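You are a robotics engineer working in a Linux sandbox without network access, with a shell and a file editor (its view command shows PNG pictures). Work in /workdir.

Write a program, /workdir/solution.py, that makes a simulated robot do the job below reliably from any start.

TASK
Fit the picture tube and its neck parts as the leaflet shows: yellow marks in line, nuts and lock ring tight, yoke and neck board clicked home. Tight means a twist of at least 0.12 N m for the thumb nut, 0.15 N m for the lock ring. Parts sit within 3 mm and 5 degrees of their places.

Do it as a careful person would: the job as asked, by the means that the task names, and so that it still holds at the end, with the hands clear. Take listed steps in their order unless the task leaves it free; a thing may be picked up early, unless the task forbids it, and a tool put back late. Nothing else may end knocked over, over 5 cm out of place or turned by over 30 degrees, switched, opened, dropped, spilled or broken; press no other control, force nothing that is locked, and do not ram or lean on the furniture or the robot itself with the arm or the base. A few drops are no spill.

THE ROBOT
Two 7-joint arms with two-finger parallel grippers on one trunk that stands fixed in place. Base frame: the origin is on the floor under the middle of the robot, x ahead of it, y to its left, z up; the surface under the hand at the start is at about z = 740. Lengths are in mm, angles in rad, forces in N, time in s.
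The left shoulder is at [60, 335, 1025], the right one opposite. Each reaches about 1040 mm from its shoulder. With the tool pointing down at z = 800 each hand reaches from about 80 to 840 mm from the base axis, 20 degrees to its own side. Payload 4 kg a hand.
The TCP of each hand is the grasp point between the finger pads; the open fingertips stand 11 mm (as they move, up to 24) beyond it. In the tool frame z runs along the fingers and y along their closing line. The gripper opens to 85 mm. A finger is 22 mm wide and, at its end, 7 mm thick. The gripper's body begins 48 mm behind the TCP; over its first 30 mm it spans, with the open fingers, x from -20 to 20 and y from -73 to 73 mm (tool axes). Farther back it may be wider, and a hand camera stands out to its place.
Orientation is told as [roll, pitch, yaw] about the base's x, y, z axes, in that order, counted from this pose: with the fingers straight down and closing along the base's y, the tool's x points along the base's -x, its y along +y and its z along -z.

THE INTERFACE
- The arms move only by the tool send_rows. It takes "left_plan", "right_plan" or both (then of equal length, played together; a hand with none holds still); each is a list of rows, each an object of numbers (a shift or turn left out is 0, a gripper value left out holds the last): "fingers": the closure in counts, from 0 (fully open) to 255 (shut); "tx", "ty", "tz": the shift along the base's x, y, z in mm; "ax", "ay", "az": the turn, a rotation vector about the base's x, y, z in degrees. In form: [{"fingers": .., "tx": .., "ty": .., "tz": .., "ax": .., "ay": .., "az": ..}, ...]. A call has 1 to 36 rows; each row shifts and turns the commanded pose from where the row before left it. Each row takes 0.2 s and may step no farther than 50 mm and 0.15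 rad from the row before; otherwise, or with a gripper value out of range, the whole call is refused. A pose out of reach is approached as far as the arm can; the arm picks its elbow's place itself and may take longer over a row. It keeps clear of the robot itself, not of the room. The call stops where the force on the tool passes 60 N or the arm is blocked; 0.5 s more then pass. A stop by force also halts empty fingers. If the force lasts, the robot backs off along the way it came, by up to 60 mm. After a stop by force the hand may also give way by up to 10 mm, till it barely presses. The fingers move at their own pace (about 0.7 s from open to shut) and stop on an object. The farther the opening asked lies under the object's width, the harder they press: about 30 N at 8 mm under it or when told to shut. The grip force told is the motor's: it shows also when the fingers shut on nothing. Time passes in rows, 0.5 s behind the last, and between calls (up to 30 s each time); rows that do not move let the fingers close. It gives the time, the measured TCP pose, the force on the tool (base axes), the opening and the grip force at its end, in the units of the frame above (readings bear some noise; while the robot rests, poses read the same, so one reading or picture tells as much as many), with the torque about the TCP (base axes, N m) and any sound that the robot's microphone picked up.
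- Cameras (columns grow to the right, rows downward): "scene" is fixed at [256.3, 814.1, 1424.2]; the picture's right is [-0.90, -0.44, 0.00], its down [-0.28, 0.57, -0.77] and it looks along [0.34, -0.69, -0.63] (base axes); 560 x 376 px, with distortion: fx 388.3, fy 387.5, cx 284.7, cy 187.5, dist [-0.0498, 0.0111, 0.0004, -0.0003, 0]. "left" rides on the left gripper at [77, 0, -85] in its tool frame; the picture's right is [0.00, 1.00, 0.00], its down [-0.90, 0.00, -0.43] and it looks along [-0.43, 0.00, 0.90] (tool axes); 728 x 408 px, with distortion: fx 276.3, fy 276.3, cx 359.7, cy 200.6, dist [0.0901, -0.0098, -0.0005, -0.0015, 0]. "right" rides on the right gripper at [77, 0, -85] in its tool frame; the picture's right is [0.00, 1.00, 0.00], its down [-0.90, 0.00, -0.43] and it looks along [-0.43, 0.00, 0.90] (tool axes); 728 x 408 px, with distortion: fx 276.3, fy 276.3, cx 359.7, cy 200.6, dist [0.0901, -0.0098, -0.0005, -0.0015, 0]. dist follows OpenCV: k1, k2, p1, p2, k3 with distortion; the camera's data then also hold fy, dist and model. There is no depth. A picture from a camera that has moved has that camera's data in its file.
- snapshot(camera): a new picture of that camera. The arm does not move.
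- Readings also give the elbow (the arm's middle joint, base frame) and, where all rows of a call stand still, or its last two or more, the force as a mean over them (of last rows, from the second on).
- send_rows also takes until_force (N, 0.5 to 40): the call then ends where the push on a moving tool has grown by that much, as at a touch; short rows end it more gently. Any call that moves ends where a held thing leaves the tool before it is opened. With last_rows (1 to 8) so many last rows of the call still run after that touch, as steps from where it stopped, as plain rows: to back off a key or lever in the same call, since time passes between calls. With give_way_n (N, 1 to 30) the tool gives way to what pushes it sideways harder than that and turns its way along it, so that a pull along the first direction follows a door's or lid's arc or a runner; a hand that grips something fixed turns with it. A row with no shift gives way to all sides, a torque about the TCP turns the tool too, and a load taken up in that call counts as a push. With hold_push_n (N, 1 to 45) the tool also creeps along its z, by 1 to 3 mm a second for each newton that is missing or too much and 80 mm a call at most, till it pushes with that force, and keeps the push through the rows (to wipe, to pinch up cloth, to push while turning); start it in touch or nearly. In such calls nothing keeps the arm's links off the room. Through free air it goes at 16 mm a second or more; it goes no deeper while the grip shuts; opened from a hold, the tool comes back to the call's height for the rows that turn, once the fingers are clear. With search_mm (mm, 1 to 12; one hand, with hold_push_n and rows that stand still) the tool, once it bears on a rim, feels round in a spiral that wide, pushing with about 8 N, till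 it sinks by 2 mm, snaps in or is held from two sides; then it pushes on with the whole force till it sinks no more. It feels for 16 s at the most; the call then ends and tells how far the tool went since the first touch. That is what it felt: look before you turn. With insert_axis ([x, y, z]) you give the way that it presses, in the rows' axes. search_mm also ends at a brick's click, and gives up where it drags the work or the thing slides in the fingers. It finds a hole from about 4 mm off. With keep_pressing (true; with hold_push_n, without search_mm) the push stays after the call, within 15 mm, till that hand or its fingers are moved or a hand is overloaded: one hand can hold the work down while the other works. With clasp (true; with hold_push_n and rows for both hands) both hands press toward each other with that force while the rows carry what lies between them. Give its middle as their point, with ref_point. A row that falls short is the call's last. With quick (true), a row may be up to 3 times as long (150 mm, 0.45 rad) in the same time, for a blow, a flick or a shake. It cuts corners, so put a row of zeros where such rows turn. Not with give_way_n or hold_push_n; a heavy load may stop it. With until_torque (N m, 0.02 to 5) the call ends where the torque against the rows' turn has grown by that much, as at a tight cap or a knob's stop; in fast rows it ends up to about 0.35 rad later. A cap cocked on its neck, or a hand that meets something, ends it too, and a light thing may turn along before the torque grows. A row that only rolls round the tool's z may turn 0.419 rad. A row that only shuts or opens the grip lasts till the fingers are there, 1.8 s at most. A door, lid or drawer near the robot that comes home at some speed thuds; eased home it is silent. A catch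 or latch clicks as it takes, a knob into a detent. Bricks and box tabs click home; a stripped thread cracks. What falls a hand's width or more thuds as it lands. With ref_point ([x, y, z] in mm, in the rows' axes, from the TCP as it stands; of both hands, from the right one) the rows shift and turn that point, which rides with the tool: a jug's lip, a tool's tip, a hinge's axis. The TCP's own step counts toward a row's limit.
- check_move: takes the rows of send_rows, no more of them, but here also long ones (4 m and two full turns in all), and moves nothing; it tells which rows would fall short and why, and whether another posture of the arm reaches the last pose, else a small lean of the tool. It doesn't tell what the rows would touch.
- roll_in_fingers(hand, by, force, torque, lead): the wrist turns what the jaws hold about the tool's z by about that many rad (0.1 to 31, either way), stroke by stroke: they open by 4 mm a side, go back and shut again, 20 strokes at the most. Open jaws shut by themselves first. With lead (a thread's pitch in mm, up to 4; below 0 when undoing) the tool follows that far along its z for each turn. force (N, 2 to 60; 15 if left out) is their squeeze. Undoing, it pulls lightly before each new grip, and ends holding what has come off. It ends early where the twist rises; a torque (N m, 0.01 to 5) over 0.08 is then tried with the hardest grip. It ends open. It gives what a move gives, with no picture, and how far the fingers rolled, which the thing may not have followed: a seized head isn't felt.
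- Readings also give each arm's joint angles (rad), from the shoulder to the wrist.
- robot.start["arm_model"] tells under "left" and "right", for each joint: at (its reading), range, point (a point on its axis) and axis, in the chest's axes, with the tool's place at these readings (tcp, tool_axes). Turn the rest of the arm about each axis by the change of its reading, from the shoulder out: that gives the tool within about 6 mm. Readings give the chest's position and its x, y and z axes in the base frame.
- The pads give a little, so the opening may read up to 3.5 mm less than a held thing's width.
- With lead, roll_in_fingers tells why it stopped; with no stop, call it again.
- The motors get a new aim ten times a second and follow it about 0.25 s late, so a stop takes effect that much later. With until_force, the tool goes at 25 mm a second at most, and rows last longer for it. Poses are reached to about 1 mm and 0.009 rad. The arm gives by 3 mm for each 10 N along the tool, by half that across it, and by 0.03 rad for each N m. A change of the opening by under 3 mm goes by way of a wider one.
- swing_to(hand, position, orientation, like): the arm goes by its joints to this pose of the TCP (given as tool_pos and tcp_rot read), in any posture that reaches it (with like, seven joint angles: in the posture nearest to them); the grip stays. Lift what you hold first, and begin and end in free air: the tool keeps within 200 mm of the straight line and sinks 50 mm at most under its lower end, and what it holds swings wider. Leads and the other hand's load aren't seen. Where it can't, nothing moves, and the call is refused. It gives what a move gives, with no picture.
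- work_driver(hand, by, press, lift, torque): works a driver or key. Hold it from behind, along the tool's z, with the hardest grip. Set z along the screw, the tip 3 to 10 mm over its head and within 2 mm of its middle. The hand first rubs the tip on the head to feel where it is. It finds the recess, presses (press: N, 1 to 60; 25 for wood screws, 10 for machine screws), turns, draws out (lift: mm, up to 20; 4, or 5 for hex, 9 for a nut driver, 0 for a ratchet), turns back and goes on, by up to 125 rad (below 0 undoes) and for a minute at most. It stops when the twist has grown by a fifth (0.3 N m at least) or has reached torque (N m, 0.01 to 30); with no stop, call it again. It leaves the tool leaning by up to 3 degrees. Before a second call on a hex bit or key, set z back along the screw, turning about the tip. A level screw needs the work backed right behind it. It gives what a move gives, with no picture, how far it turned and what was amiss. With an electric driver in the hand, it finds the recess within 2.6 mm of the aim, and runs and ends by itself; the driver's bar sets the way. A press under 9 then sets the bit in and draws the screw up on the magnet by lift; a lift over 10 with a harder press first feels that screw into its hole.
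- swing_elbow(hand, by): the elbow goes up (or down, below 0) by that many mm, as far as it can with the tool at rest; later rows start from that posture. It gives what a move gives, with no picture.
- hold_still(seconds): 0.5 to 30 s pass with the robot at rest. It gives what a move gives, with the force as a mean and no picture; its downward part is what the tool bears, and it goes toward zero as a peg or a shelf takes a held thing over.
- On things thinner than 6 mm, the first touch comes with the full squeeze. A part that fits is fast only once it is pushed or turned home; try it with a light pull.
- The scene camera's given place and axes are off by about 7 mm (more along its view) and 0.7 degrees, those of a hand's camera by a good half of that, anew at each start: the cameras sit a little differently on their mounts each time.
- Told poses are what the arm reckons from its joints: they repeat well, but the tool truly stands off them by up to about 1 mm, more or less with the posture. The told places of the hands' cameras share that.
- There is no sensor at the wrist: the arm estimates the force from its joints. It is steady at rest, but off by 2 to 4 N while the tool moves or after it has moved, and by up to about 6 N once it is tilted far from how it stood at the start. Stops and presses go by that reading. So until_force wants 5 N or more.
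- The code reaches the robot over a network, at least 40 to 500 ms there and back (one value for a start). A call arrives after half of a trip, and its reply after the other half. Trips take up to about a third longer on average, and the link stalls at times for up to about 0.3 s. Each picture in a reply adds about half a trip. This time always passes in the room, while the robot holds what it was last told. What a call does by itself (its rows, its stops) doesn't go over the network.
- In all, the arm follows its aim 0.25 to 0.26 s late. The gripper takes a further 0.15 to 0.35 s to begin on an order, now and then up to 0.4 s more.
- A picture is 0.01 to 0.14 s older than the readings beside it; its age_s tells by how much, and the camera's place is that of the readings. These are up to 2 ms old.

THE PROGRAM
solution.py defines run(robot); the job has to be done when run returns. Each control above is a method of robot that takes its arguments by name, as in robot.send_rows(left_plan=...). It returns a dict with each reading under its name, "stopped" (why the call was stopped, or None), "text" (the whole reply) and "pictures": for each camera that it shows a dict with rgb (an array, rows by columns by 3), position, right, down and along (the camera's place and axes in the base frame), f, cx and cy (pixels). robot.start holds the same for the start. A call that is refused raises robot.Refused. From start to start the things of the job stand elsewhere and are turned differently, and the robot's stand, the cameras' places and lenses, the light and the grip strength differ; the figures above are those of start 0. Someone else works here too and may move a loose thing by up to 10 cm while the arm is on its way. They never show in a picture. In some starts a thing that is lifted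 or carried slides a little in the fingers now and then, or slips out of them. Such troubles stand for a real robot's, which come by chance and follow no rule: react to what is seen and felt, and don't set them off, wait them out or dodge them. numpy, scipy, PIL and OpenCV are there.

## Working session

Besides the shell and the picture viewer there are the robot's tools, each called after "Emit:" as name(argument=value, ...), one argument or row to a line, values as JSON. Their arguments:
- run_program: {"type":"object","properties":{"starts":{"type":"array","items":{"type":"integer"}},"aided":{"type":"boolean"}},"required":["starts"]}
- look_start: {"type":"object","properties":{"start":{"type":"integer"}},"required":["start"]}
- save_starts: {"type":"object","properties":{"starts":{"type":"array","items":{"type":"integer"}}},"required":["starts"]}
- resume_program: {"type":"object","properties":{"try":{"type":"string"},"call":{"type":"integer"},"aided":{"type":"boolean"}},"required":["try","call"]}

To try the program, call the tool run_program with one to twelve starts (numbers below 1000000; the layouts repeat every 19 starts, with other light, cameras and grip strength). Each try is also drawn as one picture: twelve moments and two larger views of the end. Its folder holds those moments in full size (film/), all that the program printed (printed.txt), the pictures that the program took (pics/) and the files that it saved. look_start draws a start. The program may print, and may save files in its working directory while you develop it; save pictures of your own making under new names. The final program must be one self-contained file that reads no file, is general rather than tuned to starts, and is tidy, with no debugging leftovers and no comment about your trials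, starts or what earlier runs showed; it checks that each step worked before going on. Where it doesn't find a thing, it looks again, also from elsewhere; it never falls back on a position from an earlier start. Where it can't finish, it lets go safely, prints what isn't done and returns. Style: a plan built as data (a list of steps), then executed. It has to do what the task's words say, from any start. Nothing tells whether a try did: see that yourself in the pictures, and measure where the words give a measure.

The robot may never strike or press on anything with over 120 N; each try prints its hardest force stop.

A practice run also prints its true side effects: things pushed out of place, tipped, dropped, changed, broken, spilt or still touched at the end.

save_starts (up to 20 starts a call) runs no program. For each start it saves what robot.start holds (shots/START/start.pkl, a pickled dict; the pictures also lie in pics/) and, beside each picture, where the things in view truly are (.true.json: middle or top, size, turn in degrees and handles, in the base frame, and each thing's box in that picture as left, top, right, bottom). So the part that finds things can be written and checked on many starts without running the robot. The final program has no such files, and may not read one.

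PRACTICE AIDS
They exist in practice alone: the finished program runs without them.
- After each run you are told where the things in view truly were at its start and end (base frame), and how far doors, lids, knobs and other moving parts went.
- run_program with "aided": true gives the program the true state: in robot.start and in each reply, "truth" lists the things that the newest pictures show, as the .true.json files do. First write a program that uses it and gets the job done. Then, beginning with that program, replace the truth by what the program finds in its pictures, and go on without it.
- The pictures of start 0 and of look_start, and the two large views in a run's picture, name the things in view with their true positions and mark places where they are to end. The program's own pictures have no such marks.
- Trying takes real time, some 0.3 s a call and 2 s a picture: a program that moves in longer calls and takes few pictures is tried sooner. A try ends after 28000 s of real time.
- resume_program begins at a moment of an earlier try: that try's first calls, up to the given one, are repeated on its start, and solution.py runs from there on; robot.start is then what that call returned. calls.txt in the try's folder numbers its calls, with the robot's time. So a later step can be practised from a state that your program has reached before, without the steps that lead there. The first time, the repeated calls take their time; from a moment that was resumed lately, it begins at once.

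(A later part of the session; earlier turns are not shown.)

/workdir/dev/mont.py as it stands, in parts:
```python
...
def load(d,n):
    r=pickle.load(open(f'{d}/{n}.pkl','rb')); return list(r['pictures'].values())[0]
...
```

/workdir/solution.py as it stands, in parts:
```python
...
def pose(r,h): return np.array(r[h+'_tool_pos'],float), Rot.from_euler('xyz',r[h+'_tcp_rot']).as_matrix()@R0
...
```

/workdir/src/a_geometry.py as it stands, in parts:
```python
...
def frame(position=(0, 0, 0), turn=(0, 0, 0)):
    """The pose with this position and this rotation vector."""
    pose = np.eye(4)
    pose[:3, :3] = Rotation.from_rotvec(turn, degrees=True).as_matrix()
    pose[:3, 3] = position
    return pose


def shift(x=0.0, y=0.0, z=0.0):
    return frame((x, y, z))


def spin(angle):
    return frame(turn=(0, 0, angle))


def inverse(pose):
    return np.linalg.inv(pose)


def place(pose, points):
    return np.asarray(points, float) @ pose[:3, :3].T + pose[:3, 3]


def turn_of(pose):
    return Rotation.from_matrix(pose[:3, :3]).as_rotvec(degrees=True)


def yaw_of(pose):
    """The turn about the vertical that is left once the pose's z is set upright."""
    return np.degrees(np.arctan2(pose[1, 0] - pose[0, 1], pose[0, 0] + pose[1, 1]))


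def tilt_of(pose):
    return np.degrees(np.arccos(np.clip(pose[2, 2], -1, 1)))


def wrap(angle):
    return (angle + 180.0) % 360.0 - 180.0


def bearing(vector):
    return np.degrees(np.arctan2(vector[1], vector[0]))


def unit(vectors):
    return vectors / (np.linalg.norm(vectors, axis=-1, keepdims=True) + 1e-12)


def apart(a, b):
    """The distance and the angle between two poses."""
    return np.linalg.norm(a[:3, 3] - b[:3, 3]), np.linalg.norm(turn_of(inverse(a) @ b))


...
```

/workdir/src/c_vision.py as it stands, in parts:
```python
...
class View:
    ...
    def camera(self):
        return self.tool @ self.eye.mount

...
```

```bash
cd /workdir; python3 -c "
import pickle,json
st=pickle.load(open('shots/4/start.pkl','rb'))
print([k for k in st])
print(json.dumps(st['arm_model'],indent=0).replace('\n',''))
print(st['text'][:3000])
"; cat dev/kin0.py; cat solution.py | tail -40; cat runs/005_start15/printed.txt | head -50; ls runs/005_start15 | head -80
```

```text
['stopped', 'text', 'time', 'left_tool_pos', 'left_tcp_rot', 'left_force', 'left_wrist_torque', 'left_finger_gap', 'left_grip_force', 'left_joint angles', 'left_elbow', 'right_tool_pos', 'right_tcp_rot', 'right_force', 'right_wrist_torque', 'right_finger_gap', 'right_grip_force', 'right_joint angles', 'right_elbow', 'chest position', 'chest axes', 'pictures', 'arm_model']
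{"left": {"at": [0.40858,0.63268,-0.27279,0.86027,0.16109,1.6647,2.52636],"range": [[-3.05433,3.05433],[-2.19911,2.19911],[-3.05433,3.05433],[0.03491,2.53073],[-3.05433,3.05433],[-2.04204,2.04204],[-3.05433,3.05433]],"point": [[60.0,330.0,-128.4],[62.1,334.9,0.0],[178.8,291.4,169.7],[289.3,236.9,340.4],[455.0,112.1,361.0],[541.1,51.1,371.0],[541.1,50.9,203.6]],"axis": [[0.0,0.0,-1.0],[0.3972,0.9177,0.0],[0.5426,-0.2349,0.8065],[0.5819,0.7975,-0.1593],[0.8131,-0.5745,0.0943],[0.577,0.8167,0.0003],[0.0007,-0.0001,-1.0]],"slides": [false,false,false,false,false,false,false],"tcp": [541.2,50.9,61.5],"tool_axes": [[-1.0,-0.0001,-0.0007],[-0.0001,1.0,-0.0001],[0.0007,-0.0001,-1.0]]},"right": {"at": [-0.81681,0.62745,-1.52455,1.56975,0.62675,1.54409,2.42548],"range": [[-3.05433,3.05433],[-2.19911,2.19911],[-3.05433,3.05433],[0.03491,2.53073],[-3.05433,3.05433],[-2.04204,2.04204],[-3.05433,3.05433]],"point": [[60.0,-330.0,-128.4],[56.1,-333.7,0.0],[136.0,-428.1,170.3],[217.2,-514.1,344.4],[371.1,-373.4,342.6],[450.9,-303.8,339.8],[450.8,-303.6,172.4]],"axis": [[0.0,0.0,1.0],[0.729,0.6845,0.0],[-0.4018,0.4279,-0.8096],[-0.5199,0.6211,0.5864],[-0.7542,-0.6562,0.0263],[-0.6564,0.7544,0.0],[-0.0002,-0.0003,1.0]],"slides": [false,false,false,false,false,false,false],"tcp": [450.8,-303.6,30.3],"tool_axes": [[-1.0,0.0,-0.0002],[0.0,1.0,0.0003],[0.0002,0.0003,-1.0]]}}
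time: 0.0
left_tool_pos: [541.3, 50.9, 1086.2]
left_tcp_rot: [0.0, 0.0, 0.0]
left_force: [0.0, 0.0, 0.0]
left_wrist_torque: [0.0, 0.0, 0.0]
left_finger_gap: 85.1
left_grip_force: 0.1
left_joint angles: [0.408, 0.632, -0.272, 0.86, 0.161, 1.665, 2.527]
left_elbow: [289.0, 237.0, 1365.1]
right_tool_pos: [450.7, -303.6, 1055.2]
right_tcp_rot: [0.0, 0.0, 0.0]
right_force: [0.0, 0.0, 0.0]
right_wrist_torque: [0.0, 0.0, 0.0]
right_finger_gap: 85.1
right_grip_force: 0.1
right_joint angles: [-0.817, 0.627, -1.525, 1.569, 0.627, 1.545, 2.426]
right_elbow: [217.0, -513.9, 1369.1]
chest position: [-0.1, -0.1, 1024.7]
chest axes: [[1.0, 0.0, 0.0], [0.0, 1.0, 0.0], [0.0, 0.0, 1.0]]
import sys,glob; sys.path.insert(0,'/workdir/dev')
from mont import *
np.set_printoptions(suppress=True,precision=2,linewidth=200)
st=pickle.load(open('shots/15/start.pkl','rb'))
def fk(h,q):
    m=st['arm_model'][h]; R=np.eye(3); t=np.zeros(3)
    for a,p,ax,qi in zip(m['at'],m['point'],m['axis'],q):
        Q=Rot.from_rotvec(np.array(ax)/np.linalg.norm(ax)*(qi-a)).as_matrix(); p=np.array(p)
        t=t+R@(p-Q@p); R=R@Q
    return R@m['tcp']+t+[0,0,1024.8],R@np.array(m['tool_axes']).T
for n in ['front%d'%i for i in range(9)]+['tube%d'%i for i in range(12)]+['board%d'%i for i in range(6)]+['ring%d'%i for i in range(7)]:
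    r=pickle.load(open(f'runs/005_start15/{n}.pkl','rb')); h=list(r['pictures'])[0]; p=r['pictures'][h]
    t,R=pose(r['read'],h); M=np.array([p['right'],p['down'],p['along']]).T
    f,F=fk(h,r['read'][h+'_joint angles'])
    Mn=np.array([[0,1,0],[-0.9028,0,-0.4301],[-0.4301,0,0.9028]]).T
    print(n,R.T@(p['position']-t),Rot.from_matrix(R.T@M@Mn.T).as_rotvec(degrees=True),'fk-told',f-t,Rot.from_matrix(F@R.T).as_rotvec(degrees=True),'cam-fk',F.T@(p['position']-f),p['age_s'])
print(r.keys(), r['read'].keys())
            rows.append(row)
        for i in range(0,n,36):
            s.last=s.r.send_rows(**{s.h+'_plan':rows[i:i+36]},**kw)
            if s.last['stopped']: break
        s.p,s.R,s.yaw,s.pitch=p,Rp,yaw,pitch
        q,Q=pose(s.last,s.h)
        if s.last['stopped'] or np.linalg.norm(q-p)>4:
            print('STOP',s.last['stopped'],q,p,[l for l in s.last['text'].split(chr(10)) if 'reach' in l or 'allow' in l]); s.p,s.R=q,Q
        return s.last
    def view(s,T,d,yaw,pitch,name,off=12):
        R=ori(yaw,pitch); a=np.radians(25.5-off); C=np.array(T)-d*(R@np.array([-np.sin(a),0,np.cos(a)]))
        r=s.to(C-R@np.array([77,0,-85.]),yaw,pitch)
        q=s.r.snapshot(camera=s.h); q['read']={k:v for k,v in r.items() if k not in('pictures','truth')}
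        pickle.dump(q,open(name+'.pkl','wb'))
        print(name,r[s.h+'_tool_pos'],yaw,pitch,r[s.h+'_joint angles'],r[s.h+'_elbow'],r[s.h+'_force'],r['time'])
np.set_printoptions(suppress=True,precision=2,linewidth=200)
def run(robot):
    L=Arm2(robot,'left'); R=Arm2(robot,'right')
    L.to([560,150,900])
    def rep(tag,r):
        p=robot.snapshot(camera='left')['pictures']['left']
        M=np.array([p['right'],p['down'],p['along']]).T; Mn=np.array([[0,1,0],[-0.9028,0,-0.4301],[-0.4301,0,0.9028]]).T
        Rc=M@Mn.T
        print(tag,'cmd',L.p,'told',r['left_tool_pos'],np.degrees(r['left_tcp_rot']),'cam->tcp',p['position']-Rc@[77,0,-85],Rot.from_matrix(Rc@R0).as_euler('xyz',degrees=True),r['left_force'],r['time'])
    rep('arr',L.last)
    for i in range(3): rep('still',robot.hold_still(seconds=0.5))
    for i in range(8): rep('x',L.to(L.p+[0.3,0,0]))
    for i in range(8): rep('y',L.to(L.p+[0,0.3,0]))
    for i in range(4): rep('y',L.to(L.p+[0,-0.3,0]))
    for i in range(4): rep('z',L.to(L.p+[0,0,-0.3]))
    for i in range(4): rep('yaw',L.to(yaw=L.yaw+0.3))
    for d in ([30,0,0],[-30,0,0],[0,30,0],[0,-30,0],[0,0,30],[0,0,-30]):
        rep('big',L.to(L.p+d)); rep('still',robot.hold_still(seconds=1))
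    L.to([480,330,830],0,0); R.to([470,-420,850])
    for h in('left','right'):
      for f in(0,40,80,120,160,200,230,255):
        r=robot.send_rows(**{h+'_plan':[{'fingers':f}]})
        print(h,f,r[h+'_finger_gap'],r[h+'_grip_force'],r['time'])
        q=robot.snapshot(camera=h); q['read']=r; pickle.dump(q,open(f'fing_{h}{f}.pkl','wb'))
    print(r['text'])
front0 [672.8, 59.3, 898.6] 0 0 [0.262, 1.077, -0.576, 0.651, 0.499, 1.503, 2.543] [418.1, 240.9, 1227.0] [-0.8, -1.2, 1.6] 3.2
front1 [612.1, 60.6, 895.8] 0 -25 [0.318, 0.674, -0.405, 1.571, 0.794, 0.71, 1.988] [308.8, 254.0, 1354.9] [1.9, -1.6, -1.0] 5.4
front2 [649.7, 82.5, 898.5] 90 0 [0.304, 0.934, -0.246, 0.881, 0.201, 1.346, 1.075] [383.1, 234.8, 1277.2] [0.4, -0.4, 1.3] 9.1
front3 [626.5, 60.2, 898.8] 180 0 [0.48, 0.88, 0.087, 0.965, -0.066, 1.3, -0.41] [350.0, 185.0, 1293.1] [-0.1, -0.1, 0.1] 12.9
front4 [649.6, 58.9, 902.0] 90 -10 [0.464, 1.038, -0.136, 0.641, 0.267, 1.56, 1.019] [386.0, 173.0, 1239.1] [-0.6, -1.3, 0.3] 16.6
front5 [608.8, 163.8, 834.9] 0 -20 [0.098, 0.709, -0.401, 1.719, 0.787, 0.552, 2.138] [331.0, 308.9, 1346.0] [1.0, -2.8, -0.1] 20.3
front6 [580.0, 165.3, 838.5] 0 -45 [1.199, 0.911, 1.049, 2.229, 0.649, -0.504, 1.77] [190.1, 20.0, 1278.0] [-1.4, -3.0, -0.4] 24.0
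front7 [579.3, 8.8, 838.7] 0 -45 [1.342, 0.897, 0.819, 1.901, 0.618, -0.005, 1.593] [142.2, 9.1, 1283.9] [0.9, -1.2, -1.3] 26.2
front8 [590.1, 83.8, 844.0] 0 -30 [0.707, 0.653, 0.192, 1.831, 0.637, 0.274, 1.976] [258.8, 168.3, 1358.0] [0.6, -2.3, -0.8] 28.8
nut0 [508.5, 192.5, 814.6] 0 -45 [1.15, 0.878, 0.89, 2.475, 0.26, -0.688, 2.173] [200.9, 35.0, 1290.0] [0.0, -2.5, -1.3] 31.3
nut1 [536.8, 192.8, 808.0] 0 -20 [0.318, 0.606, -0.054, 2.014, 0.688, 0.25, 2.136] [289.2, 259.9, 1371.1] [0.6, -0.9, 0.0] 33.9
nut2 [554.9, 191.8, 795.3] 0 0 [0.031, 0.813, -0.396, 1.58, 0.387, 0.827, 2.559] [364.0, 325.9, 1316.0] [0.9, -0.5, 1.1] 35.9
tube0 [551.1, 339.0, 908.4] 0 -55 [0.202, 0.49, 0.319, 2.531, 0.201, -0.841, 2.936] [257.1, 294.8, 1395.1] [-0.6, -3.2, -1.0] 42.5
STOP None [566.4 339.2 921. ] [588.30220834 340.         942.52916596] ['left hand out of reach, approached as far as the arm can: row 1 (row 1: joint 4, 7 at its end (1 is at the shoulder); short by 7.0 mm and 0.052 rad)', "left joints allow a turn about the tool's z of: [0.0, -6.283]"]
tube1 [566.4, 339.2, 921.0] 0 -70 [0.045, 0.517, 0.119, 2.527, 0.098, -0.944, 3.06] [269.0, 326.1, 1390.0] [-1.5, -2.6, -1.9] 44.5
tube2 [611.9, 339.3, 983.8] 0 -70 [0.216, 0.496, 0.339, 2.457, 0.155, -1.028, 2.941] [258.0, 291.9, 1394.0] [-0.8, -3.5, -0.8] 46.9
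tube3 [646.7, 340.0, 999.8] 0 -40 [-0.374, 0.367, -0.456, 1.871, 0.616, 0.276, 2.604] [196.3, 390.2, 1419.0] [0.7, -3.3, -0.8] 49.8
tube4 [694.7, 339.9, 975.1] 0 0 [-0.195, 0.918, -0.565, 0.738, 0.438, 1.562, 2.972] [384.9, 401.0, 1283.0] [0.2, 0.2, 1.7] 52.4
tube5 [649.1, 385.1, 975.5] 90 0 [-0.215, 0.75, -0.271, 1.002, 0.187, 1.408, 1.56] [337.8, 396.1, 1334.0] [0.5, -1.6, 0.4] 56.1
tube6 [604.2, 340.2, 974.9] 180 0 [0.021, 0.611, 0.077, 1.232, -0.047, 1.3, 0.052] [302.0, 330.1, 1369.0] [0.8, -0.4, 1.7] 59.9
tube7 [649.9, 293.9, 975.2] 270 0 [0.25, 0.745, 0.426, 1.023, -0.29, 1.424, -1.452] [340.0, 264.9, 1332.2] [-1.0, 0.2, 0.8] 63.6
tube8 [650.1, 364.1, 987.9] 270 -20 [-0.113, 0.787, 0.291, 0.939, -0.534, 1.571, -1.194] [357.0, 370.1, 1320.8] [-1.1, -2.1, 0.1] 66.3
tube9 [650.9, 339.8, 990.9] 180 -10 [0.033, 0.906, 0.178, 0.63, -0.127, 1.791, 0.075] [392.2, 323.8, 1282.9] [0.9, -0.4, 1.2] 70.7
tube10 [649.7, 291.0, 982.4] 90 -30 [0.363, 0.833, 0.113, 0.923, 0.424, 1.546, 1.25] [353.0, 224.1, 1307.1] [-0.5, -0.8, 0.6] 74.5
tube11 [625.0, 340.0, 988.3] 0 -20 [-0.332, 0.466, -0.457, 1.564, 0.295, 0.817, 2.932] [234.0, 396.2, 1401.9] [1.4, -2.5, 0.0] 78.3
board0 [571.5, -62.3, 796.5] 0 10 [0.169, 1.096, -0.665, 1.07, 0.508, 1.297, 2.391] [428.0, -273.9, 1220.8] [1.5, -0.2, 1.8] 84.5
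board1 [543.5, -63.0, 817.4] 0 -20 [0.408, 0.71, -0.312, 1.768, 0.838, 0.55, 1.824] [313.1, -227.1, 1345.1] [2.3, 1.4, -0.7] 87.3
board2 [500.4, -62.1, 825.6] 0 -50 [1.728, 1.244, 1.312, 2.258, 0.862, -0.494, 1.063] [6.8, 67.1, 1154.0] [2.5, 0.8, -0.8] 90.7
board3 [518.8, -76.4, 820.3] -90 -30 [0.892, 0.995, 0.361, 1.173, 0.112, 1.33, 0.885] [287.0, -58.0, 1252.1] [0.4, 0.8, -0.9] 94.8
board4 [495.4, -63.0, 816.8] -180 -20 [0.691, 0.963, 0.492, 1.222, -0.518, 1.408, -0.138] [331.8, -113.8, 1262.0] [-1.2, -0.8, 0.3] 98.7
board5 [519.2, -107.2, 805.1] -90 0 [0.545, 0.745, 0.154, 1.602, -0.145, 0.805, 1.248] [308.0, -186.9, 1333.1] [0.3, 0.5, 1.5] 102.4
ring0 [640.9, -163.5, 807.0] 0 0 [0.154, 0.944, -0.262, 1.182, 0.246, 1.047, 2.709] [397.0, -283.9, 1272.9] [0.2, -0.7, 1.1] 106.9
ring1 [621.0, -164.2, 818.7] 0 -20 [0.237, 0.723, -0.175, 1.695, 0.552, 0.459, 2.325] [330.9, -270.1, 1341.0] [0.6, 0.1, 0.2] 108.9
ring2 [458.8, -162.0, 827.4] 0 -50 [0.012, 1.419, -1.374, 2.532, 2.154, 2.053, 0.672] [475.0, -336.2, 1094.0] [2.8, 0.4, 0.2] 114.7
ring3 [740.4, -129.4, 814.9] 0 -20 [-0.131, 1.438, -1.557, 1.143, 1.738, 1.433, 2.117] [471.0, -396.0, 1087.0] [1.2, 0.9, 0.7] 117.6
ring4 [702.8, -129.7, 824.4] 0 -45 [-0.239, 1.422, -1.417, 1.751, 2.244, 1.391, 1.503] [461.1, -438.9, 1093.9] [2.9, 1.2, -1.8] 119.7
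ring5 [774.2, -43.5, 858.4] 0 -45 [-0.009, 1.41, -1.445, 1.326, 2.157, 1.328, 1.707] [474.1, -345.0, 1098.0] [1.3, 0.4, -0.7] 121.6
ring6 [810.3, -42.9, 869.1] 0 -25 [0.169, 1.395, -1.539, 0.651, 1.759, 1.396, 2.307] [468.8, -272.0, 1104.9] [-0.3, 1.4, 0.2] 123.8
board0.pkl
board1.pkl
board2.pkl
board3.pkl
board4.pkl
board5.pkl
calls.txt
film
film.png
front0.pkl
front1.pkl
front2.pkl
front3.pkl
front4.pkl
front5.pkl
front6.pkl
front7.pkl
front8.pkl
nut0.pkl
nut1.pkl
nut2.pkl
pics
printed.txt
ring0.pkl
ring1.pkl
ring2.pkl
ring3.pkl
ring4.pkl
ring5.pkl
ring6.pkl
solution.py
tube0.pkl
tube1.pkl
tube10.pkl
tube11.pkl
tube2.pkl
tube3.pkl
tube4.pkl
tube5.pkl
tube6.pkl
tube7.pkl
tube8.pkl
tube9.pkl
```

```bash
cd /workdir; mkdir -p exp; cat > src/e_hand.py <<'EOF'


# ------------------------------------------------------------------------------------------------------ hands

DOWN = frame(turn=(0, 180, 0))


def tool_pose(position, yaw, lean=(0, 0)):
    """Fingers down, turned by yaw, then leant by a level rotation vector."""
    return frame(position, (*lean, 0)) @ spin(yaw) @ DOWN


def lean_of(pose):
    """The level rotation vector that takes the vertical to the pose's z."""
    return unit(np.cross(UP, pose[:3, 2]))[:2] * tilt_of(pose)


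class Hand:
    """One arm with its gripper and camera."""

    def __init__(self, robot, side):
        self.robot, self.side = robot, side
        arm = robot.start["arm_model"][side]
        self.shoulder = np.add(arm["point"][1], robot.start["chest position"])
        self.sense = np.sign(np.dot(arm["axis"][6], arm["tool_axes"][2]))
        self.eye = Eye(robot.start["pictures"][side])
        self.note(robot.start)
        self.aim = self.pose

    def note(self, reply):
        self.reply = reply
        self.pose = frame(reply[self.side + "_tool_pos"])
        self.pose[:3, :3] = Rotation.from_euler("xyz", reply[self.side + "_tcp_rot"]).as_matrix() @ DOWN[:3, :3]
        self.gap = reply[self.side + "_finger_gap"]
        self.force = np.array(reply.get(self.side + "_mean force", reply[self.side + "_force"]))
        self.joints = np.array(reply[self.side + "_joint angles"])

    def call(self, control, **arguments):
        self.note(getattr(self.robot, control)(**arguments))
        self.aim = self.pose
        return self.reply

    def wrist(self, pose):
        return place(pose, (0, 0, -310)) - self.shoulder

    def heading(self, pose):
        """The tool's yaw against the arm's direction, 0 to 360; the wrist can't turn through 0."""
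        return (yaw_of(pose @ DOWN) - bearing(self.wrist(pose))) % 360

    def way(self, goals, step, turn):
        """Poses from the aim through the goals, at most step and turn apart, without winding the wrist past its end."""
        poses = [self.aim]
        wound = 180 - self.sense * np.degrees(self.joints[6])
        heading = wound + wrap(self.heading(self.aim) - wound)
        for goal in goals:
            start = poses[-1]
            change = wrap(self.heading(goal) - heading)
            if abs(change) > 30:
                change = self.heading(goal) - heading
            twist = change + wrap(bearing(self.wrist(goal)) - bearing(self.wrist(start)))
            first = np.r_[start[:3, 3], yaw_of(start @ DOWN), lean_of(start @ DOWN)]
            last = np.r_[goal[:3, 3], first[3] + twist, lean_of(goal @ DOWN)]
            count = max(np.linalg.norm((last - first)[:3]) / step, np.linalg.norm((last - first)[3:]) / turn, 0.5)
            poses += [tool_pose(at[:3], at[3], at[4:]) for at in np.linspace(first, last, int(np.ceil(count)) + 1)[1:]]
            heading += change
        return poses

    @staticmethod
    def rows(poses, **more):
        names = ("tx", "ty", "tz", "ax", "ay", "az")
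        return [dict(zip(names, np.r_[b[:3, 3] - a[:3, 3], turn_of(b @ inverse(a))].tolist()), **more)
                for a, b in zip(poses, poses[1:])]

    def move(self, *goals, step=45, turn=8, fingers=None, **options):
        rows = self.rows(self.way(goals, step, turn), **({} if fingers is None else {"fingers": fingers}))
        for first in range(0, len(rows), 36):
            if self.call("send_rows", **{self.side + "_plan": rows[first:first + 36]}, **options)["stopped"]:
                return False
        if "out of reach" in self.reply["text"]:
            return False
        if "hold_push_n" not in options:
            self.aim = goals[-1]
        return True
EOF
cat > dev/build.py <<'EOF'
import glob,sys
src=''.join(open(f).read() for f in sorted(glob.glob('/workdir/src/[a-z]_*.py')))
for f in sys.argv[1:]: src+='\n\n'+open(f).read()
open('/workdir/solution.py','w').write(src)
EOF
cat > exp/common.py <<'EOF'
import pickle
np.set_printoptions(suppress=True,precision=2,linewidth=200)
def counts(gap): return float(np.interp(gap,[0,8.4,18.1,32.2,45.2,58.2,72.2,85.3],[255,230,200,160,120,80,40,0]))
def rep(h,tag):
    r=h.reply; s=h.side
    extra=[l for l in r['text'].split('\n') if not l.startswith(('left_','right_','time','chest','truth')) and l.strip()]
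    print(tag,'t',r['time'],h.pose[:3,3],np.degrees(r[s+'_tcp_rot']),'F',h.force,'T',r[s+'_wrist_torque'],'gap',h.gap,r[s+'_grip_force'],'stop',r['stopped'],[e[:300] for e in extra])
def fingers(h,c):
    aim=h.aim; h.call('send_rows',**{h.side+'_plan':[{'fingers':c}]}); h.aim=aim
def settle(h,goal):
    h.move(goal)
    for i in range(3):
        d,a=apart(h.pose,goal)
        if d<0.7 and a<0.45: break
        t=goal@inverse(h.pose); g=h.aim.copy(); g[:3,:3]=t[:3,:3]@g[:3,:3]; g[:3,3]+=goal[:3,3]-h.pose[:3,3]; h.move(g)
def truth(robot,cam='scene'):
    r=robot.snapshot(camera=cam); return r['truth']
def show(T,*names):
    for t in (T['things'] if isinstance(T,dict) else T):
        if any(n in t['name'] for n in names): print('   TRUTH',{k:v for k,v in t.items() if k not in('box','size')})
def things(T,name): return [t for t in (T['things'] if isinstance(T,dict) else T) if name in t['name']]
def snap(h,name):
    q=h.robot.snapshot(camera=h.side); q['read']={k:v for k,v in h.reply.items() if k not in('pictures','truth')}
    pickle.dump(q,open(name+'.pkl','wb')); return q.get('truth')
EOF
cat > exp/e1.py <<'EOF'
def run(robot):
    L=Hand(robot,'left'); R=Hand(robot,'right'); T=robot.start['truth']
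    show(T,'tube','front')
    f=things(T,'front')[0]; t=things(T,'picture tube')[0]
    F=frame((*f['centre'][:2],740),(0,0,f['yaw']))@shift(-25); P=frame((*t['centre'][:2],t['foot_top_z'][0]),(0,0,t['yaw']))
    R.move(tool_pose((330,-480,1080),-90))
    G=shift(0,0,150)@spin(180)@DOWN
    L.move(shift(z=90)@P@G,fingers=counts(50)); rep(L,'above'); snap(L,'tube_above')
    settle(L,P@G); rep(L,'at'); snap(L,'tube_at')
    fingers(L,255); rep(L,'shut'); show(snap(L,'tube_shut'),'picture')
    L.move(shift(z=60)@P@G,step=20); rep(L,'lift'); show(snap(L,'tube_lift'),'picture')
    L.move(shift(z=60)@F@G,step=30); rep(L,'over'); show(snap(L,'tube_over'),'picture','front')
    settle(L,shift(z=22)@F@G); rep(L,'low'); show(snap(L,'tube_low'),'picture','front')
    L.move(shift(z=0)@F@G,step=3,until_force=8); rep(L,'down'); show(snap(L,'tube_down'),'picture','front')
    show(truth(robot),'picture','front')
EOF
python3 dev/build.py exp/common.py exp/e1.py
```

```text
(no output)
```

Emit:
run_program(
  starts=[4],
  aided=true,
)

```text
start 4: the program ran to its end; ended at 25 s after 22 calls; force stops 0; side effects: crt tube is still touched; picture: runs/007_start4/film.png
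truly, at the start (base frame, mm): television front middle [520.0, 30.0, 760.0], turned -89.0 degrees; picture tube middle [572.0, 307.0, 846.0], turned -78.0 degrees; purple magnet ring middle [387.0, -216.0, 758.0], turned 83.0 degrees; purple magnet ring middle [451.0, -312.0, 758.0], turned -97.0 degrees; white magnet ring middle [326.0, -220.0, 758.0], turned 95.0 degrees; white magnet ring middle [392.0, -315.0, 758.0], turned -85.0 degrees; green magnet ring middle [333.0, -319.0, 758.0], turned -73.0 degrees; green magnet ring middle [445.0, -213.0, 758.0], turned 107.0 degrees; thumb nut middle [321.0, 295.0, 749.0], turned 8.0 degrees; thumb nut middle [367.0, 124.0, 749.0], turned -51.0 degrees; thumb nut middle [392.0, 30.0, 749.0], turned 24.0 degrees; thumb nut middle [420.0, 210.0, 757.0], turned -32.0 degrees; deflection yoke middle [546.0, -216.0, 785.0], turned -14.0 degrees; lock ring middle [652.0, -46.0, 746.0], turned 42.0 degrees; neck board middle [581.0, -337.0, 762.0], turned 28.0 degrees; ring board middle [459.0, -262.0, 749.0], turned -87.0 degrees
truly, at the end (base frame, mm): television front middle [520.0, 30.0, 760.0], turned -89.0 degrees; picture tube middle [520.0, 55.0, 839.0], turned -89.0 degrees; purple magnet ring middle [387.0, -216.0, 758.0], turned 83.0 degrees; purple magnet ring middle [451.0, -312.0, 758.0], turned -97.0 degrees; white magnet ring middle [326.0, -220.0, 758.0], turned 95.0 degrees; white magnet ring middle [392.0, -315.0, 758.0], turned -85.0 degrees; green magnet ring middle [333.0, -319.0, 758.0], turned -73.0 degrees; green magnet ring middle [445.0, -213.0, 758.0], turned 107.0 degrees; thumb nut middle [321.0, 295.0, 749.0], turned 8.0 degrees; thumb nut middle [367.0, 124.0, 749.0], turned -51.0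 degrees; thumb nut middle [392.0, 30.0, 749.0], turned 24.0 degrees; thumb nut middle [420.0, 210.0, 757.0], turned -32.0 degrees; lock ring middle [652.0, -46.0, 746.0], turned 42.0 degrees; neck board middle [581.0, -337.0, 762.0], turned 28.0 degrees; tube board middle [487.0, 292.0, 747.0], turned -96.0 degrees; picture tube leaflet middle [847.0, 16.0, 873.0], turned -96.0 degrees
f: [2.443, -5.236]"]
shut t 12.7 [572.3 306.8 904.2] [  0.17  -0.29 102.27] F [ 0.41 -1.94 -0.07] T [0.16, -0.03, 0.21] gap 22.4 43.7 stop None ["left joints allow a turn about the tool's z of: [2.443, -5.236]"]
   TRUTH {'name': 'picture tube', 'centre': [572.0, 307.0, 847.0], 'yaw': -78.0, 'tilt': 0, 'foot_top_z': [754.0, 939.0]}
lift t 14.4 [571.9 307.2 963.2] [  0.11   0.17 101.87] F [ 1.7 -0.1 -9.2] T [0.22, 0.1, -0.09] gap 22.4 43.6 stop None ["left joints allow a turn about the tool's z of: [2.443, -5.061]"]
   TRUTH {'name': 'picture tube', 'centre': [572.0, 307.0, 906.0], 'yaw': -79.0, 'tilt': 0, 'foot_top_z': [813.0, 999.0]}
over t 17.3 [520.   55.5 948.7] [ 0.    0.11 91.21] F [ 0.3  1.9 -9.1] T [0.07, -0.3, 0.04] gap 22.4 43.8 stop None ["left joints allow a turn about the tool's z of: [2.618, -4.712]"]
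   TRUTH {'name': 'television front', 'centre': [520.0, 30.0, 760.0], 'yaw': -89.0, 'tilt': 0, 'foot_top_z': [740.0, 779.0]}
   TRUTH {'name': 'picture tube', 'centre': [520.0, 54.0, 892.0], 'yaw': -90.0, 'tilt': 0, 'foot_top_z': [799.0, 985.0]}
low t 21.5 [519.2  55.1 911.8] [ 0.11  0.11 91.21] F [-0.5 -0.6 -8.1] T [0.14, -0.25, 0.04] gap 22.4 44.0 stop None ["left joints allow a turn about the tool's z of: [2.793, -4.712]"]
   TRUTH {'name': 'television front', 'centre': [520.0, 30.0, 760.0], 'yaw': -89.0, 'tilt': 0, 'foot_top_z': [740.0, 779.0]}
   TRUTH {'name': 'picture tube', 'centre': [519.0, 55.0, 854.0], 'yaw': -90.0, 'tilt': 0, 'foot_top_z': [761.0, 947.0]}
down t 24.3 [520.1  55.1 896.6] [ 0.    0.11 91.21] F [ 0.8 -0.1 -4.7] T [0.11, -0.32, 0.21] gap 22.4 43.5 stop stopped in row 8 (left hand): the force on the tool changed by as much as was asked; the commanded pose now lies on the row's line, as far along as the tool got ["left joints allow a turn about the tool's z of: [2.793, -4.712]", "stopped in row 8 (left hand): the force on the tool changed by as much as was asked; the commanded pose now lies on the row's line, as far along as the tool got"]
   TRUTH {'name': 'television front', 'centre': [520.0, 30.0, 760.0], 'yaw': -89.0, 'tilt': 0, 'foot_top_z': [740.0, 779.0]}
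   TRUTH {'name': 'picture tube', 'centre': [520.0, 55.0, 839.0], 'yaw': -89.0, 'tilt': 0, 'foot_top_z': [746.0, 931.0]}
   TRUTH {'name': 'television front', 'centre': [520.0, 30.0, 760.0], 'yaw': -89.0, 'tilt': 0, 'foot_top_z': [740.0, 779.0]}
   TRUTH {'name': 'picture tube', 'centre': [520.0, 55.0, 839.0], 'yaw': -89.0, 'tilt': 0, 'foot_top_z': [746.0, 931.0]}
```

View /workdir/runs/007_start4/film.png

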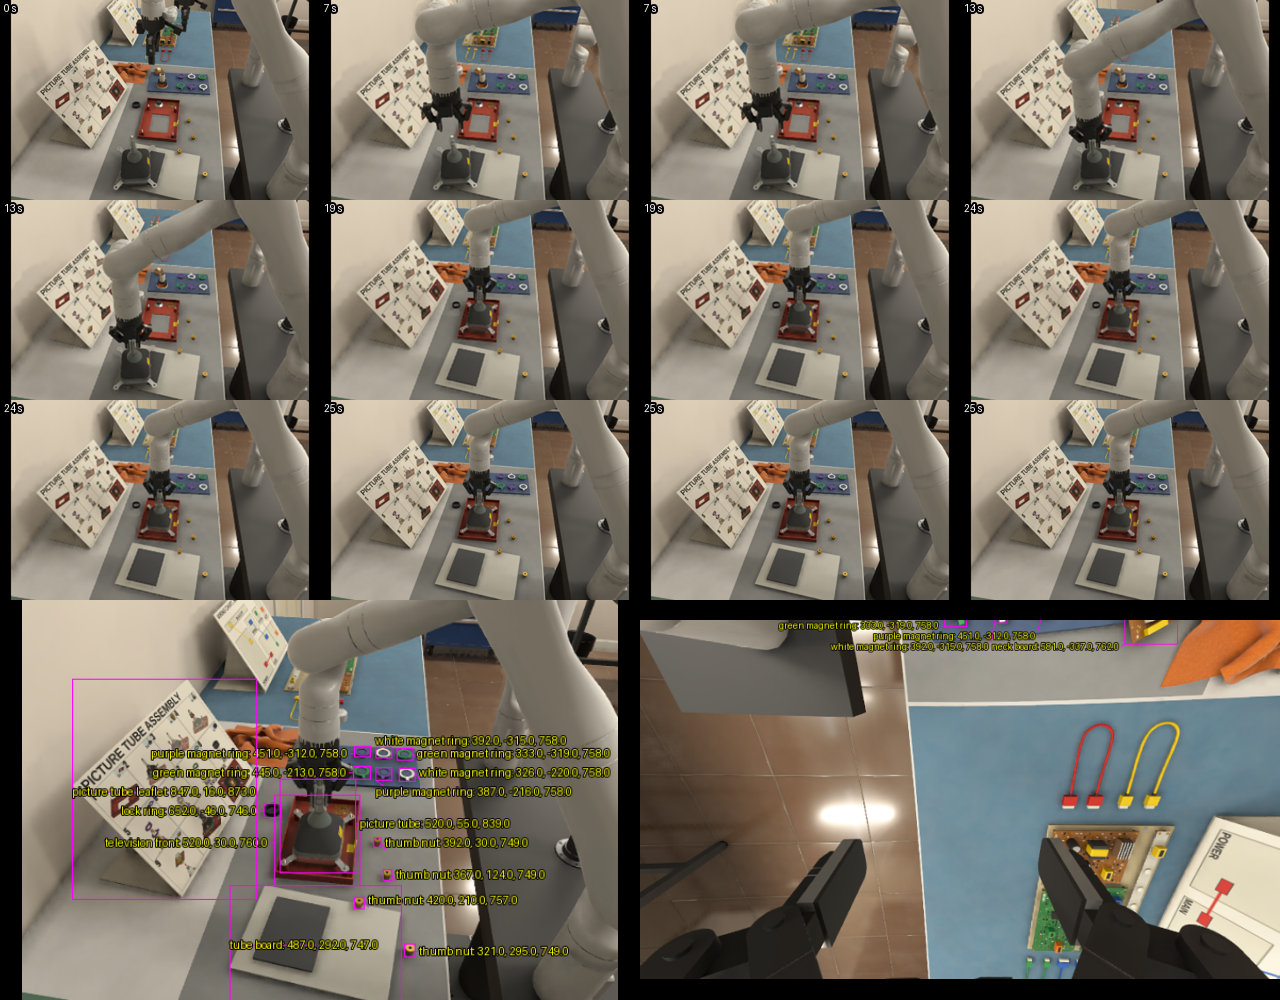

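```bash
cd /workdir; cat runs/007_start4/calls.txt; ls runs/007_start4/pics; head -c 1500 runs/007_start4/printed.txt
```

```text
1 3.2 s send_rows
2 6.5 s send_rows
3 6.7 s snapshot
4 8.0 s send_rows
5 8.9 s send_rows
6 9.9 s send_rows
7 10.8 s send_rows
8 11.0 s snapshot
9 12.7 s send_rows
10 12.9 s snapshot
11 14.4 s send_rows
12 14.6 s snapshot
13 17.3 s send_rows
14 17.5 s snapshot
15 18.7 s send_rows
16 19.6 s send_rows
17 20.6 s send_rows
18 21.5 s send_rows
19 21.7 s snapshot
20 24.3 s send_rows
21 24.5 s snapshot
22 24.9 s snapshot
000_left.json
000_left.png
000_right.json
000_right.png
000_scene.json
000_scene.png
004_left.json
004_left.png
009_left.json
009_left.png
012_left.json
012_left.png
014_left.json
014_left.png
016_left.json
016_left.png
022_left.json
022_left.png
025_left.json
025_left.png
026_scene.json
026_scene.png
   TRUTH {'name': 'television front', 'centre': [520.0, 30.0, 760.0], 'yaw': -89.0, 'tilt': 0, 'foot_top_z': [740.0, 779.0]}
   TRUTH {'name': 'picture tube', 'centre': [572.0, 307.0, 846.0], 'yaw': -78.0, 'tilt': 0, 'foot_top_z': [754.0, 939.0]}
above t 6.5 [572.3 307.6 993.6] [  0.23   0.   101.99] F [ 0.1 -2.5  0. ] T [0.55, -0.2, -0.03] gap 50.6 0.1 stop None ["left joints allow a turn about the tool's z of: [2.443, -5.061]"]
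at t 10.8 [572.9 307.9 904.1] [  0.29  -0.29 101.93] F [-0.2 -1.1 -0.3] T [0.17, -0.39, 0.09] gap 50.6 0.0 stop None ["left joints allow a turn about the tool's z of: [2.443, -5.236]"]
shut t 12.7 [572.3 306.8 904.2] [  0.17  -0.29 102.27] F [ 0.41 -1.94 -0.07] T [0.16, -0.03, 0.21] gap 22.4 43.7 stop None ["left joints allow a turn about the tool's z of: [2.443, -5.236]"]
   TRUTH {'name': 'picture tube', 'centre': [572.0, 307.0, 847.0], 'yaw': -78.0, 'tilt': 0, 'foot_top_z': [754.0, 939.0]}
lift t 14.4 [571.9 307.2 963.2] [  0.11   0.17 101.87] F [ 1.7 -0.1 -9.2] T [0.22, 0.1, -0.09] gap 22.4 43.6 stop None ["left joints allow a turn about the tool's z of: [2.443, -5.061]"]
   TRUTH {'name': 'picture tube', 'centre': [572.0, 307.0, 906.0], 'yaw': -79.0, 'tilt': 0, 'foot_top_z': [813.0, 999.0]}
over t 17.3 [520.   55.5 948.7] [ 0.    0.11 91.21] F [ 0.3  1.9 -9.1] T [0.07, -0.3, 0.04] gap 22.4 43.8 stop None ["left joints allow a turn about the tool's z of: [2.618, -4.712]"]
   TRUTH {'name': 'television front', 'centre': [520.0, 30.0, 760.0], 'yaw'
```

```bash
cd /workdir; python3 -c "
import cv2,numpy as np
d='runs/007_start4/pics/'
ims=[cv2.imread(d+n+'_left.png') for n in ('004','012','016','022')]
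cv2.imwrite('dev/v.png',np.vstack([np.hstack(ims[:2]),np.hstack(ims[2:])]))"
cat > exp/e2.py <<'EOF'
def run(robot):
    L=Hand(robot,'left') if 'left' in robot.start.get('pictures',{}) else None
    print(robot.start.keys())
EOF
python3 dev/build.py exp/common.py exp/e2.py
```

```text
(no output)
```

View /workdir/dev/v.png

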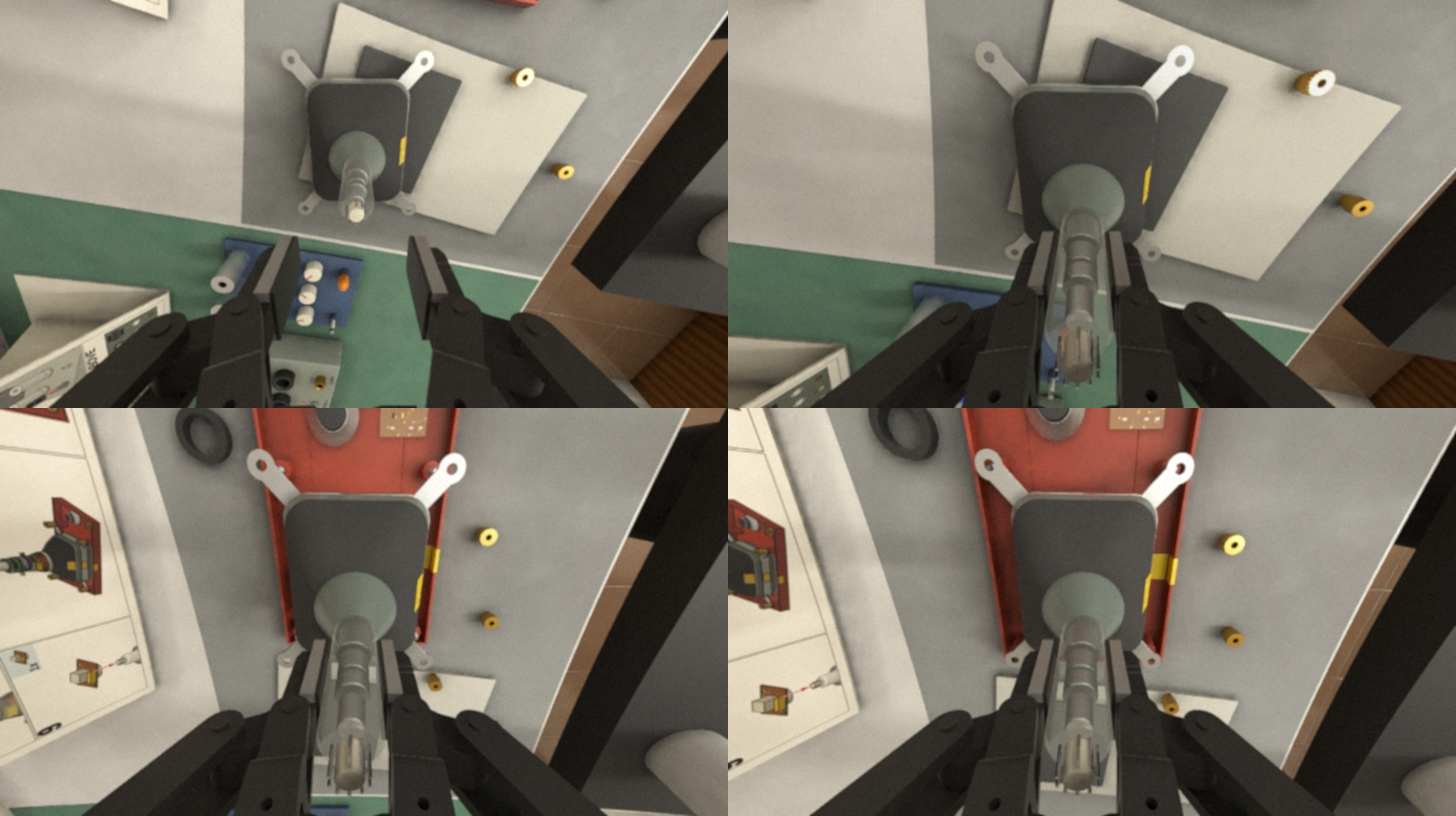

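Emit:
resume_program(
  try="runs/007_start4",
  call=20,
  aided=true,
)

```text
start 4: the program ran to its end; ended at 24 s after 0 calls; force stops 0; side effects: crt tube is still touched; picture: runs/008_start4/film.png
truly, at the start (base frame, mm): television front middle [520.0, 30.0, 760.0], turned -89.0 degrees; picture tube middle [572.0, 307.0, 846.0], turned -78.0 degrees; purple magnet ring middle [387.0, -216.0, 758.0], turned 83.0 degrees; purple magnet ring middle [451.0, -312.0, 758.0], turned -97.0 degrees; white magnet ring middle [326.0, -220.0, 758.0], turned 95.0 degrees; white magnet ring middle [392.0, -315.0, 758.0], turned -85.0 degrees; green magnet ring middle [333.0, -319.0, 758.0], turned -73.0 degrees; green magnet ring middle [445.0, -213.0, 758.0], turned 107.0 degrees; thumb nut middle [321.0, 295.0, 749.0], turned 8.0 degrees; thumb nut middle [367.0, 124.0, 749.0], turned -51.0 degrees; thumb nut middle [392.0, 30.0, 749.0], turned 24.0 degrees; thumb nut middle [420.0, 210.0, 757.0], turned -32.0 degrees; deflection yoke middle [546.0, -216.0, 785.0], turned -14.0 degrees; lock ring middle [652.0, -46.0, 746.0], turned 42.0 degrees; neck board middle [581.0, -337.0, 762.0], turned 28.0 degrees; ring board middle [459.0, -262.0, 749.0], turned -87.0 degrees
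truly, at the end (base frame, mm): television front middle [520.0, 30.0, 760.0], turned -89.0 degrees; picture tube middle [520.0, 55.0, 839.0], turned -89.0 degrees; purple magnet ring middle [387.0, -216.0, 758.0], turned 83.0 degrees; purple magnet ring middle [451.0, -312.0, 758.0], turned -97.0 degrees; white magnet ring middle [326.0, -220.0, 758.0], turned 95.0 degrees; white magnet ring middle [392.0, -315.0, 758.0], turned -85.0 degrees; green magnet ring middle [333.0, -319.0, 758.0], turned -73.0 degrees; green magnet ring middle [445.0, -213.0, 758.0], turned 107.0 degrees; thumb nut middle [321.0, 295.0, 749.0], turned 8.0 degrees; thumb nut middle [367.0, 124.0, 749.0], turned -51.0 degrees; thumb nut middle [392.0, 30.0, 749.0], turned 24.0 degrees; thumb nut middle [420.0, 210.0, 757.0], turned -32.0 degrees; deflection yoke middle [546.0, -216.0, 785.0], turned -14.0 degrees; lock ring middle [652.0, -46.0, 746.0], turned 42.0 degrees; neck board middle [581.0, -337.0, 762.0], turned 28.0 degrees; tube board middle [487.0, 292.0, 747.0], turned -96.0 degrees
dict_keys(['stopped', 'text', 'time', 'left_tool_pos', 'left_tcp_rot', 'left_force', 'left_wrist_torque', 'left_finger_gap', 'left_grip_force', 'left_joint angles', 'left_elbow', 'right_tool_pos', 'right_tcp_rot', 'right_force', 'right_wrist_torque', 'right_finger_gap', 'right_grip_force', 'right_joint angles', 'right_elbow', "left joints allow a turn about the tool's z of", 'chest position', 'chest axes', 'stopped in row 8 (left hand)', 'truth', 'pictures', 'arm_model'])
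```

```bash
cd /workdir; ls runs/007_start4/film; python3 -c "
import cv2,numpy as np,glob
fs=sorted(glob.glob('runs/007_start4/film/*'))
im=cv2.imread(fs[1]); print(im.shape)
a=[cv2.resize(cv2.imread(f)[20:260,150:400],None,fx=3,fy=3,interpolation=cv2.INTER_CUBIC) for f in (fs[0],fs[1])]
cv2.imwrite('dev/v.png',np.hstack(a))"
```

```text
00_0s.png
01_7s.png
02_7s.png
03_13s.png
04_13s.png
05_19s.png
06_19s.png
07_24s.png
08_24s.png
09_25s.png
10_25s.png
11_25s.png
(400, 640, 3)
```

View /workdir/dev/v.png

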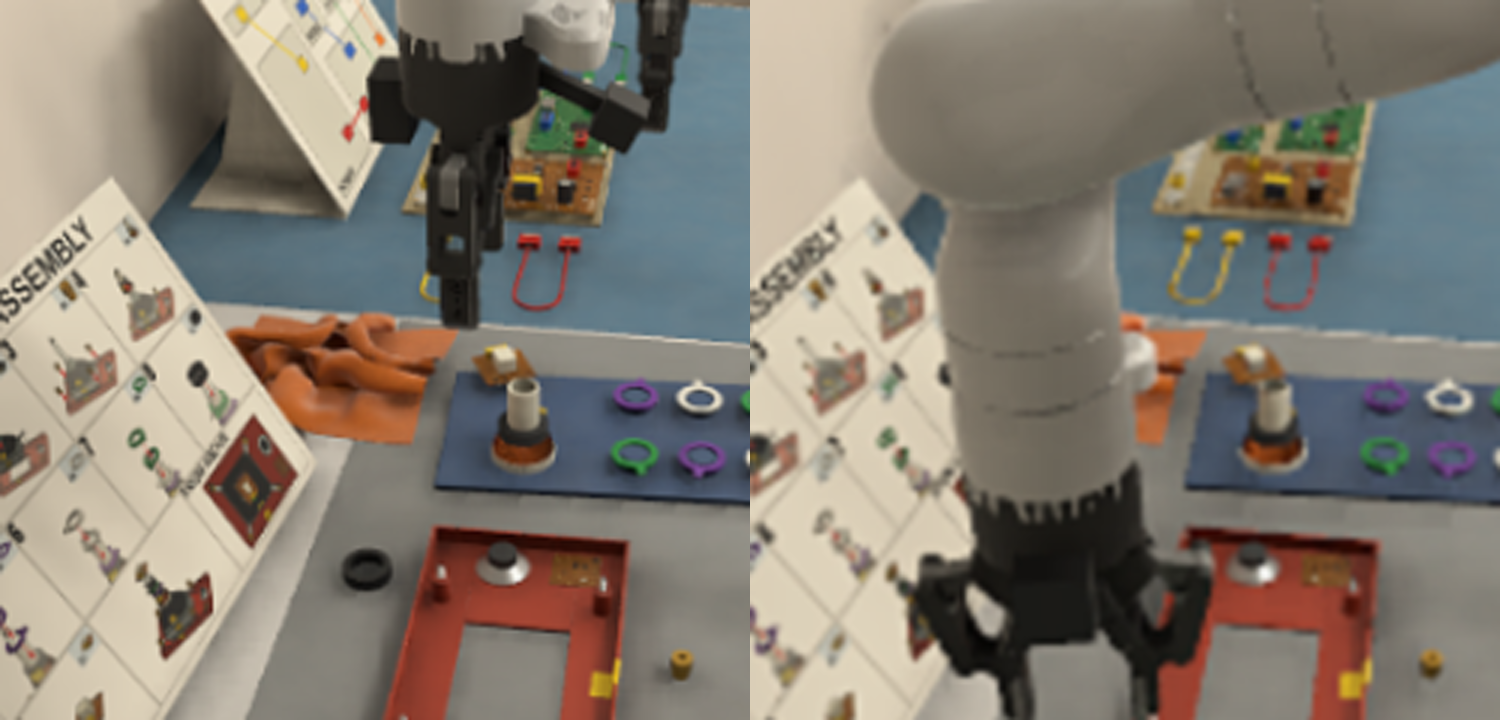

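```bash
cd /workdir; cat >> exp/common.py <<'EOF'
def hands(robot):
    robot.start.setdefault('pictures',{})
    for s in('left','right'):
        if s not in robot.start['pictures']: robot.start['pictures'][s]=robot.snapshot(camera=s)['pictures'][s]
    if 'left_tool_pos' not in robot.start: robot.start.update({k:v for k,v in robot.hold_still(seconds=0.5).items() if k!='pictures'})
    return Hand(robot,'left'),Hand(robot,'right')
EOF
cat > exp/e2.py <<'EOF'
def run(robot):
    L,R=hands(robot)
    F=frame((520,55,740),(0,0,-89))
    fingers(L,counts(45)); L.move(shift(z=100)@L.pose); rep(L,'up'); show(truth(robot),'picture tube')
    g=tool_pose((367,124,740+9+24.3),90)
    L.move(shift(z=230)@g,shift(z=40)@g,fingers=counts(36)); settle(L,g); rep(L,'at nut'); snap(L,'nut_at')
    fingers(L,255); rep(L,'shut'); snap(L,'nut_shut')
    L.move(shift(z=60)@g); rep(L,'lift'); show(snap(L,'nut_lift'),'nut')
    s=place(F,(-80,-64,28.1)); g=tool_pose(s+(0,0,33.3),40)
    L.move(shift(z=45)@g); rep(L,'over'); show(snap(L,'nut_over'),'nut')
    settle(L,shift(z=15)@g); rep(L,'low'); show(snap(L,'nut_low'),'nut')
    L.move(shift(z=0)@g,step=2,until_force=6); rep(L,'down'); show(snap(L,'nut_down'),'nut')
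    for i in range(3):
        L.call('roll_in_fingers',hand='left',by=6.28,force=15,torque=0.2,lead=1.0); rep(L,'roll'); show(snap(L,'nut_roll%d'%i),'nut')
EOF
python3 dev/build.py exp/common.py exp/e2.py
```

```text
(no output)
```

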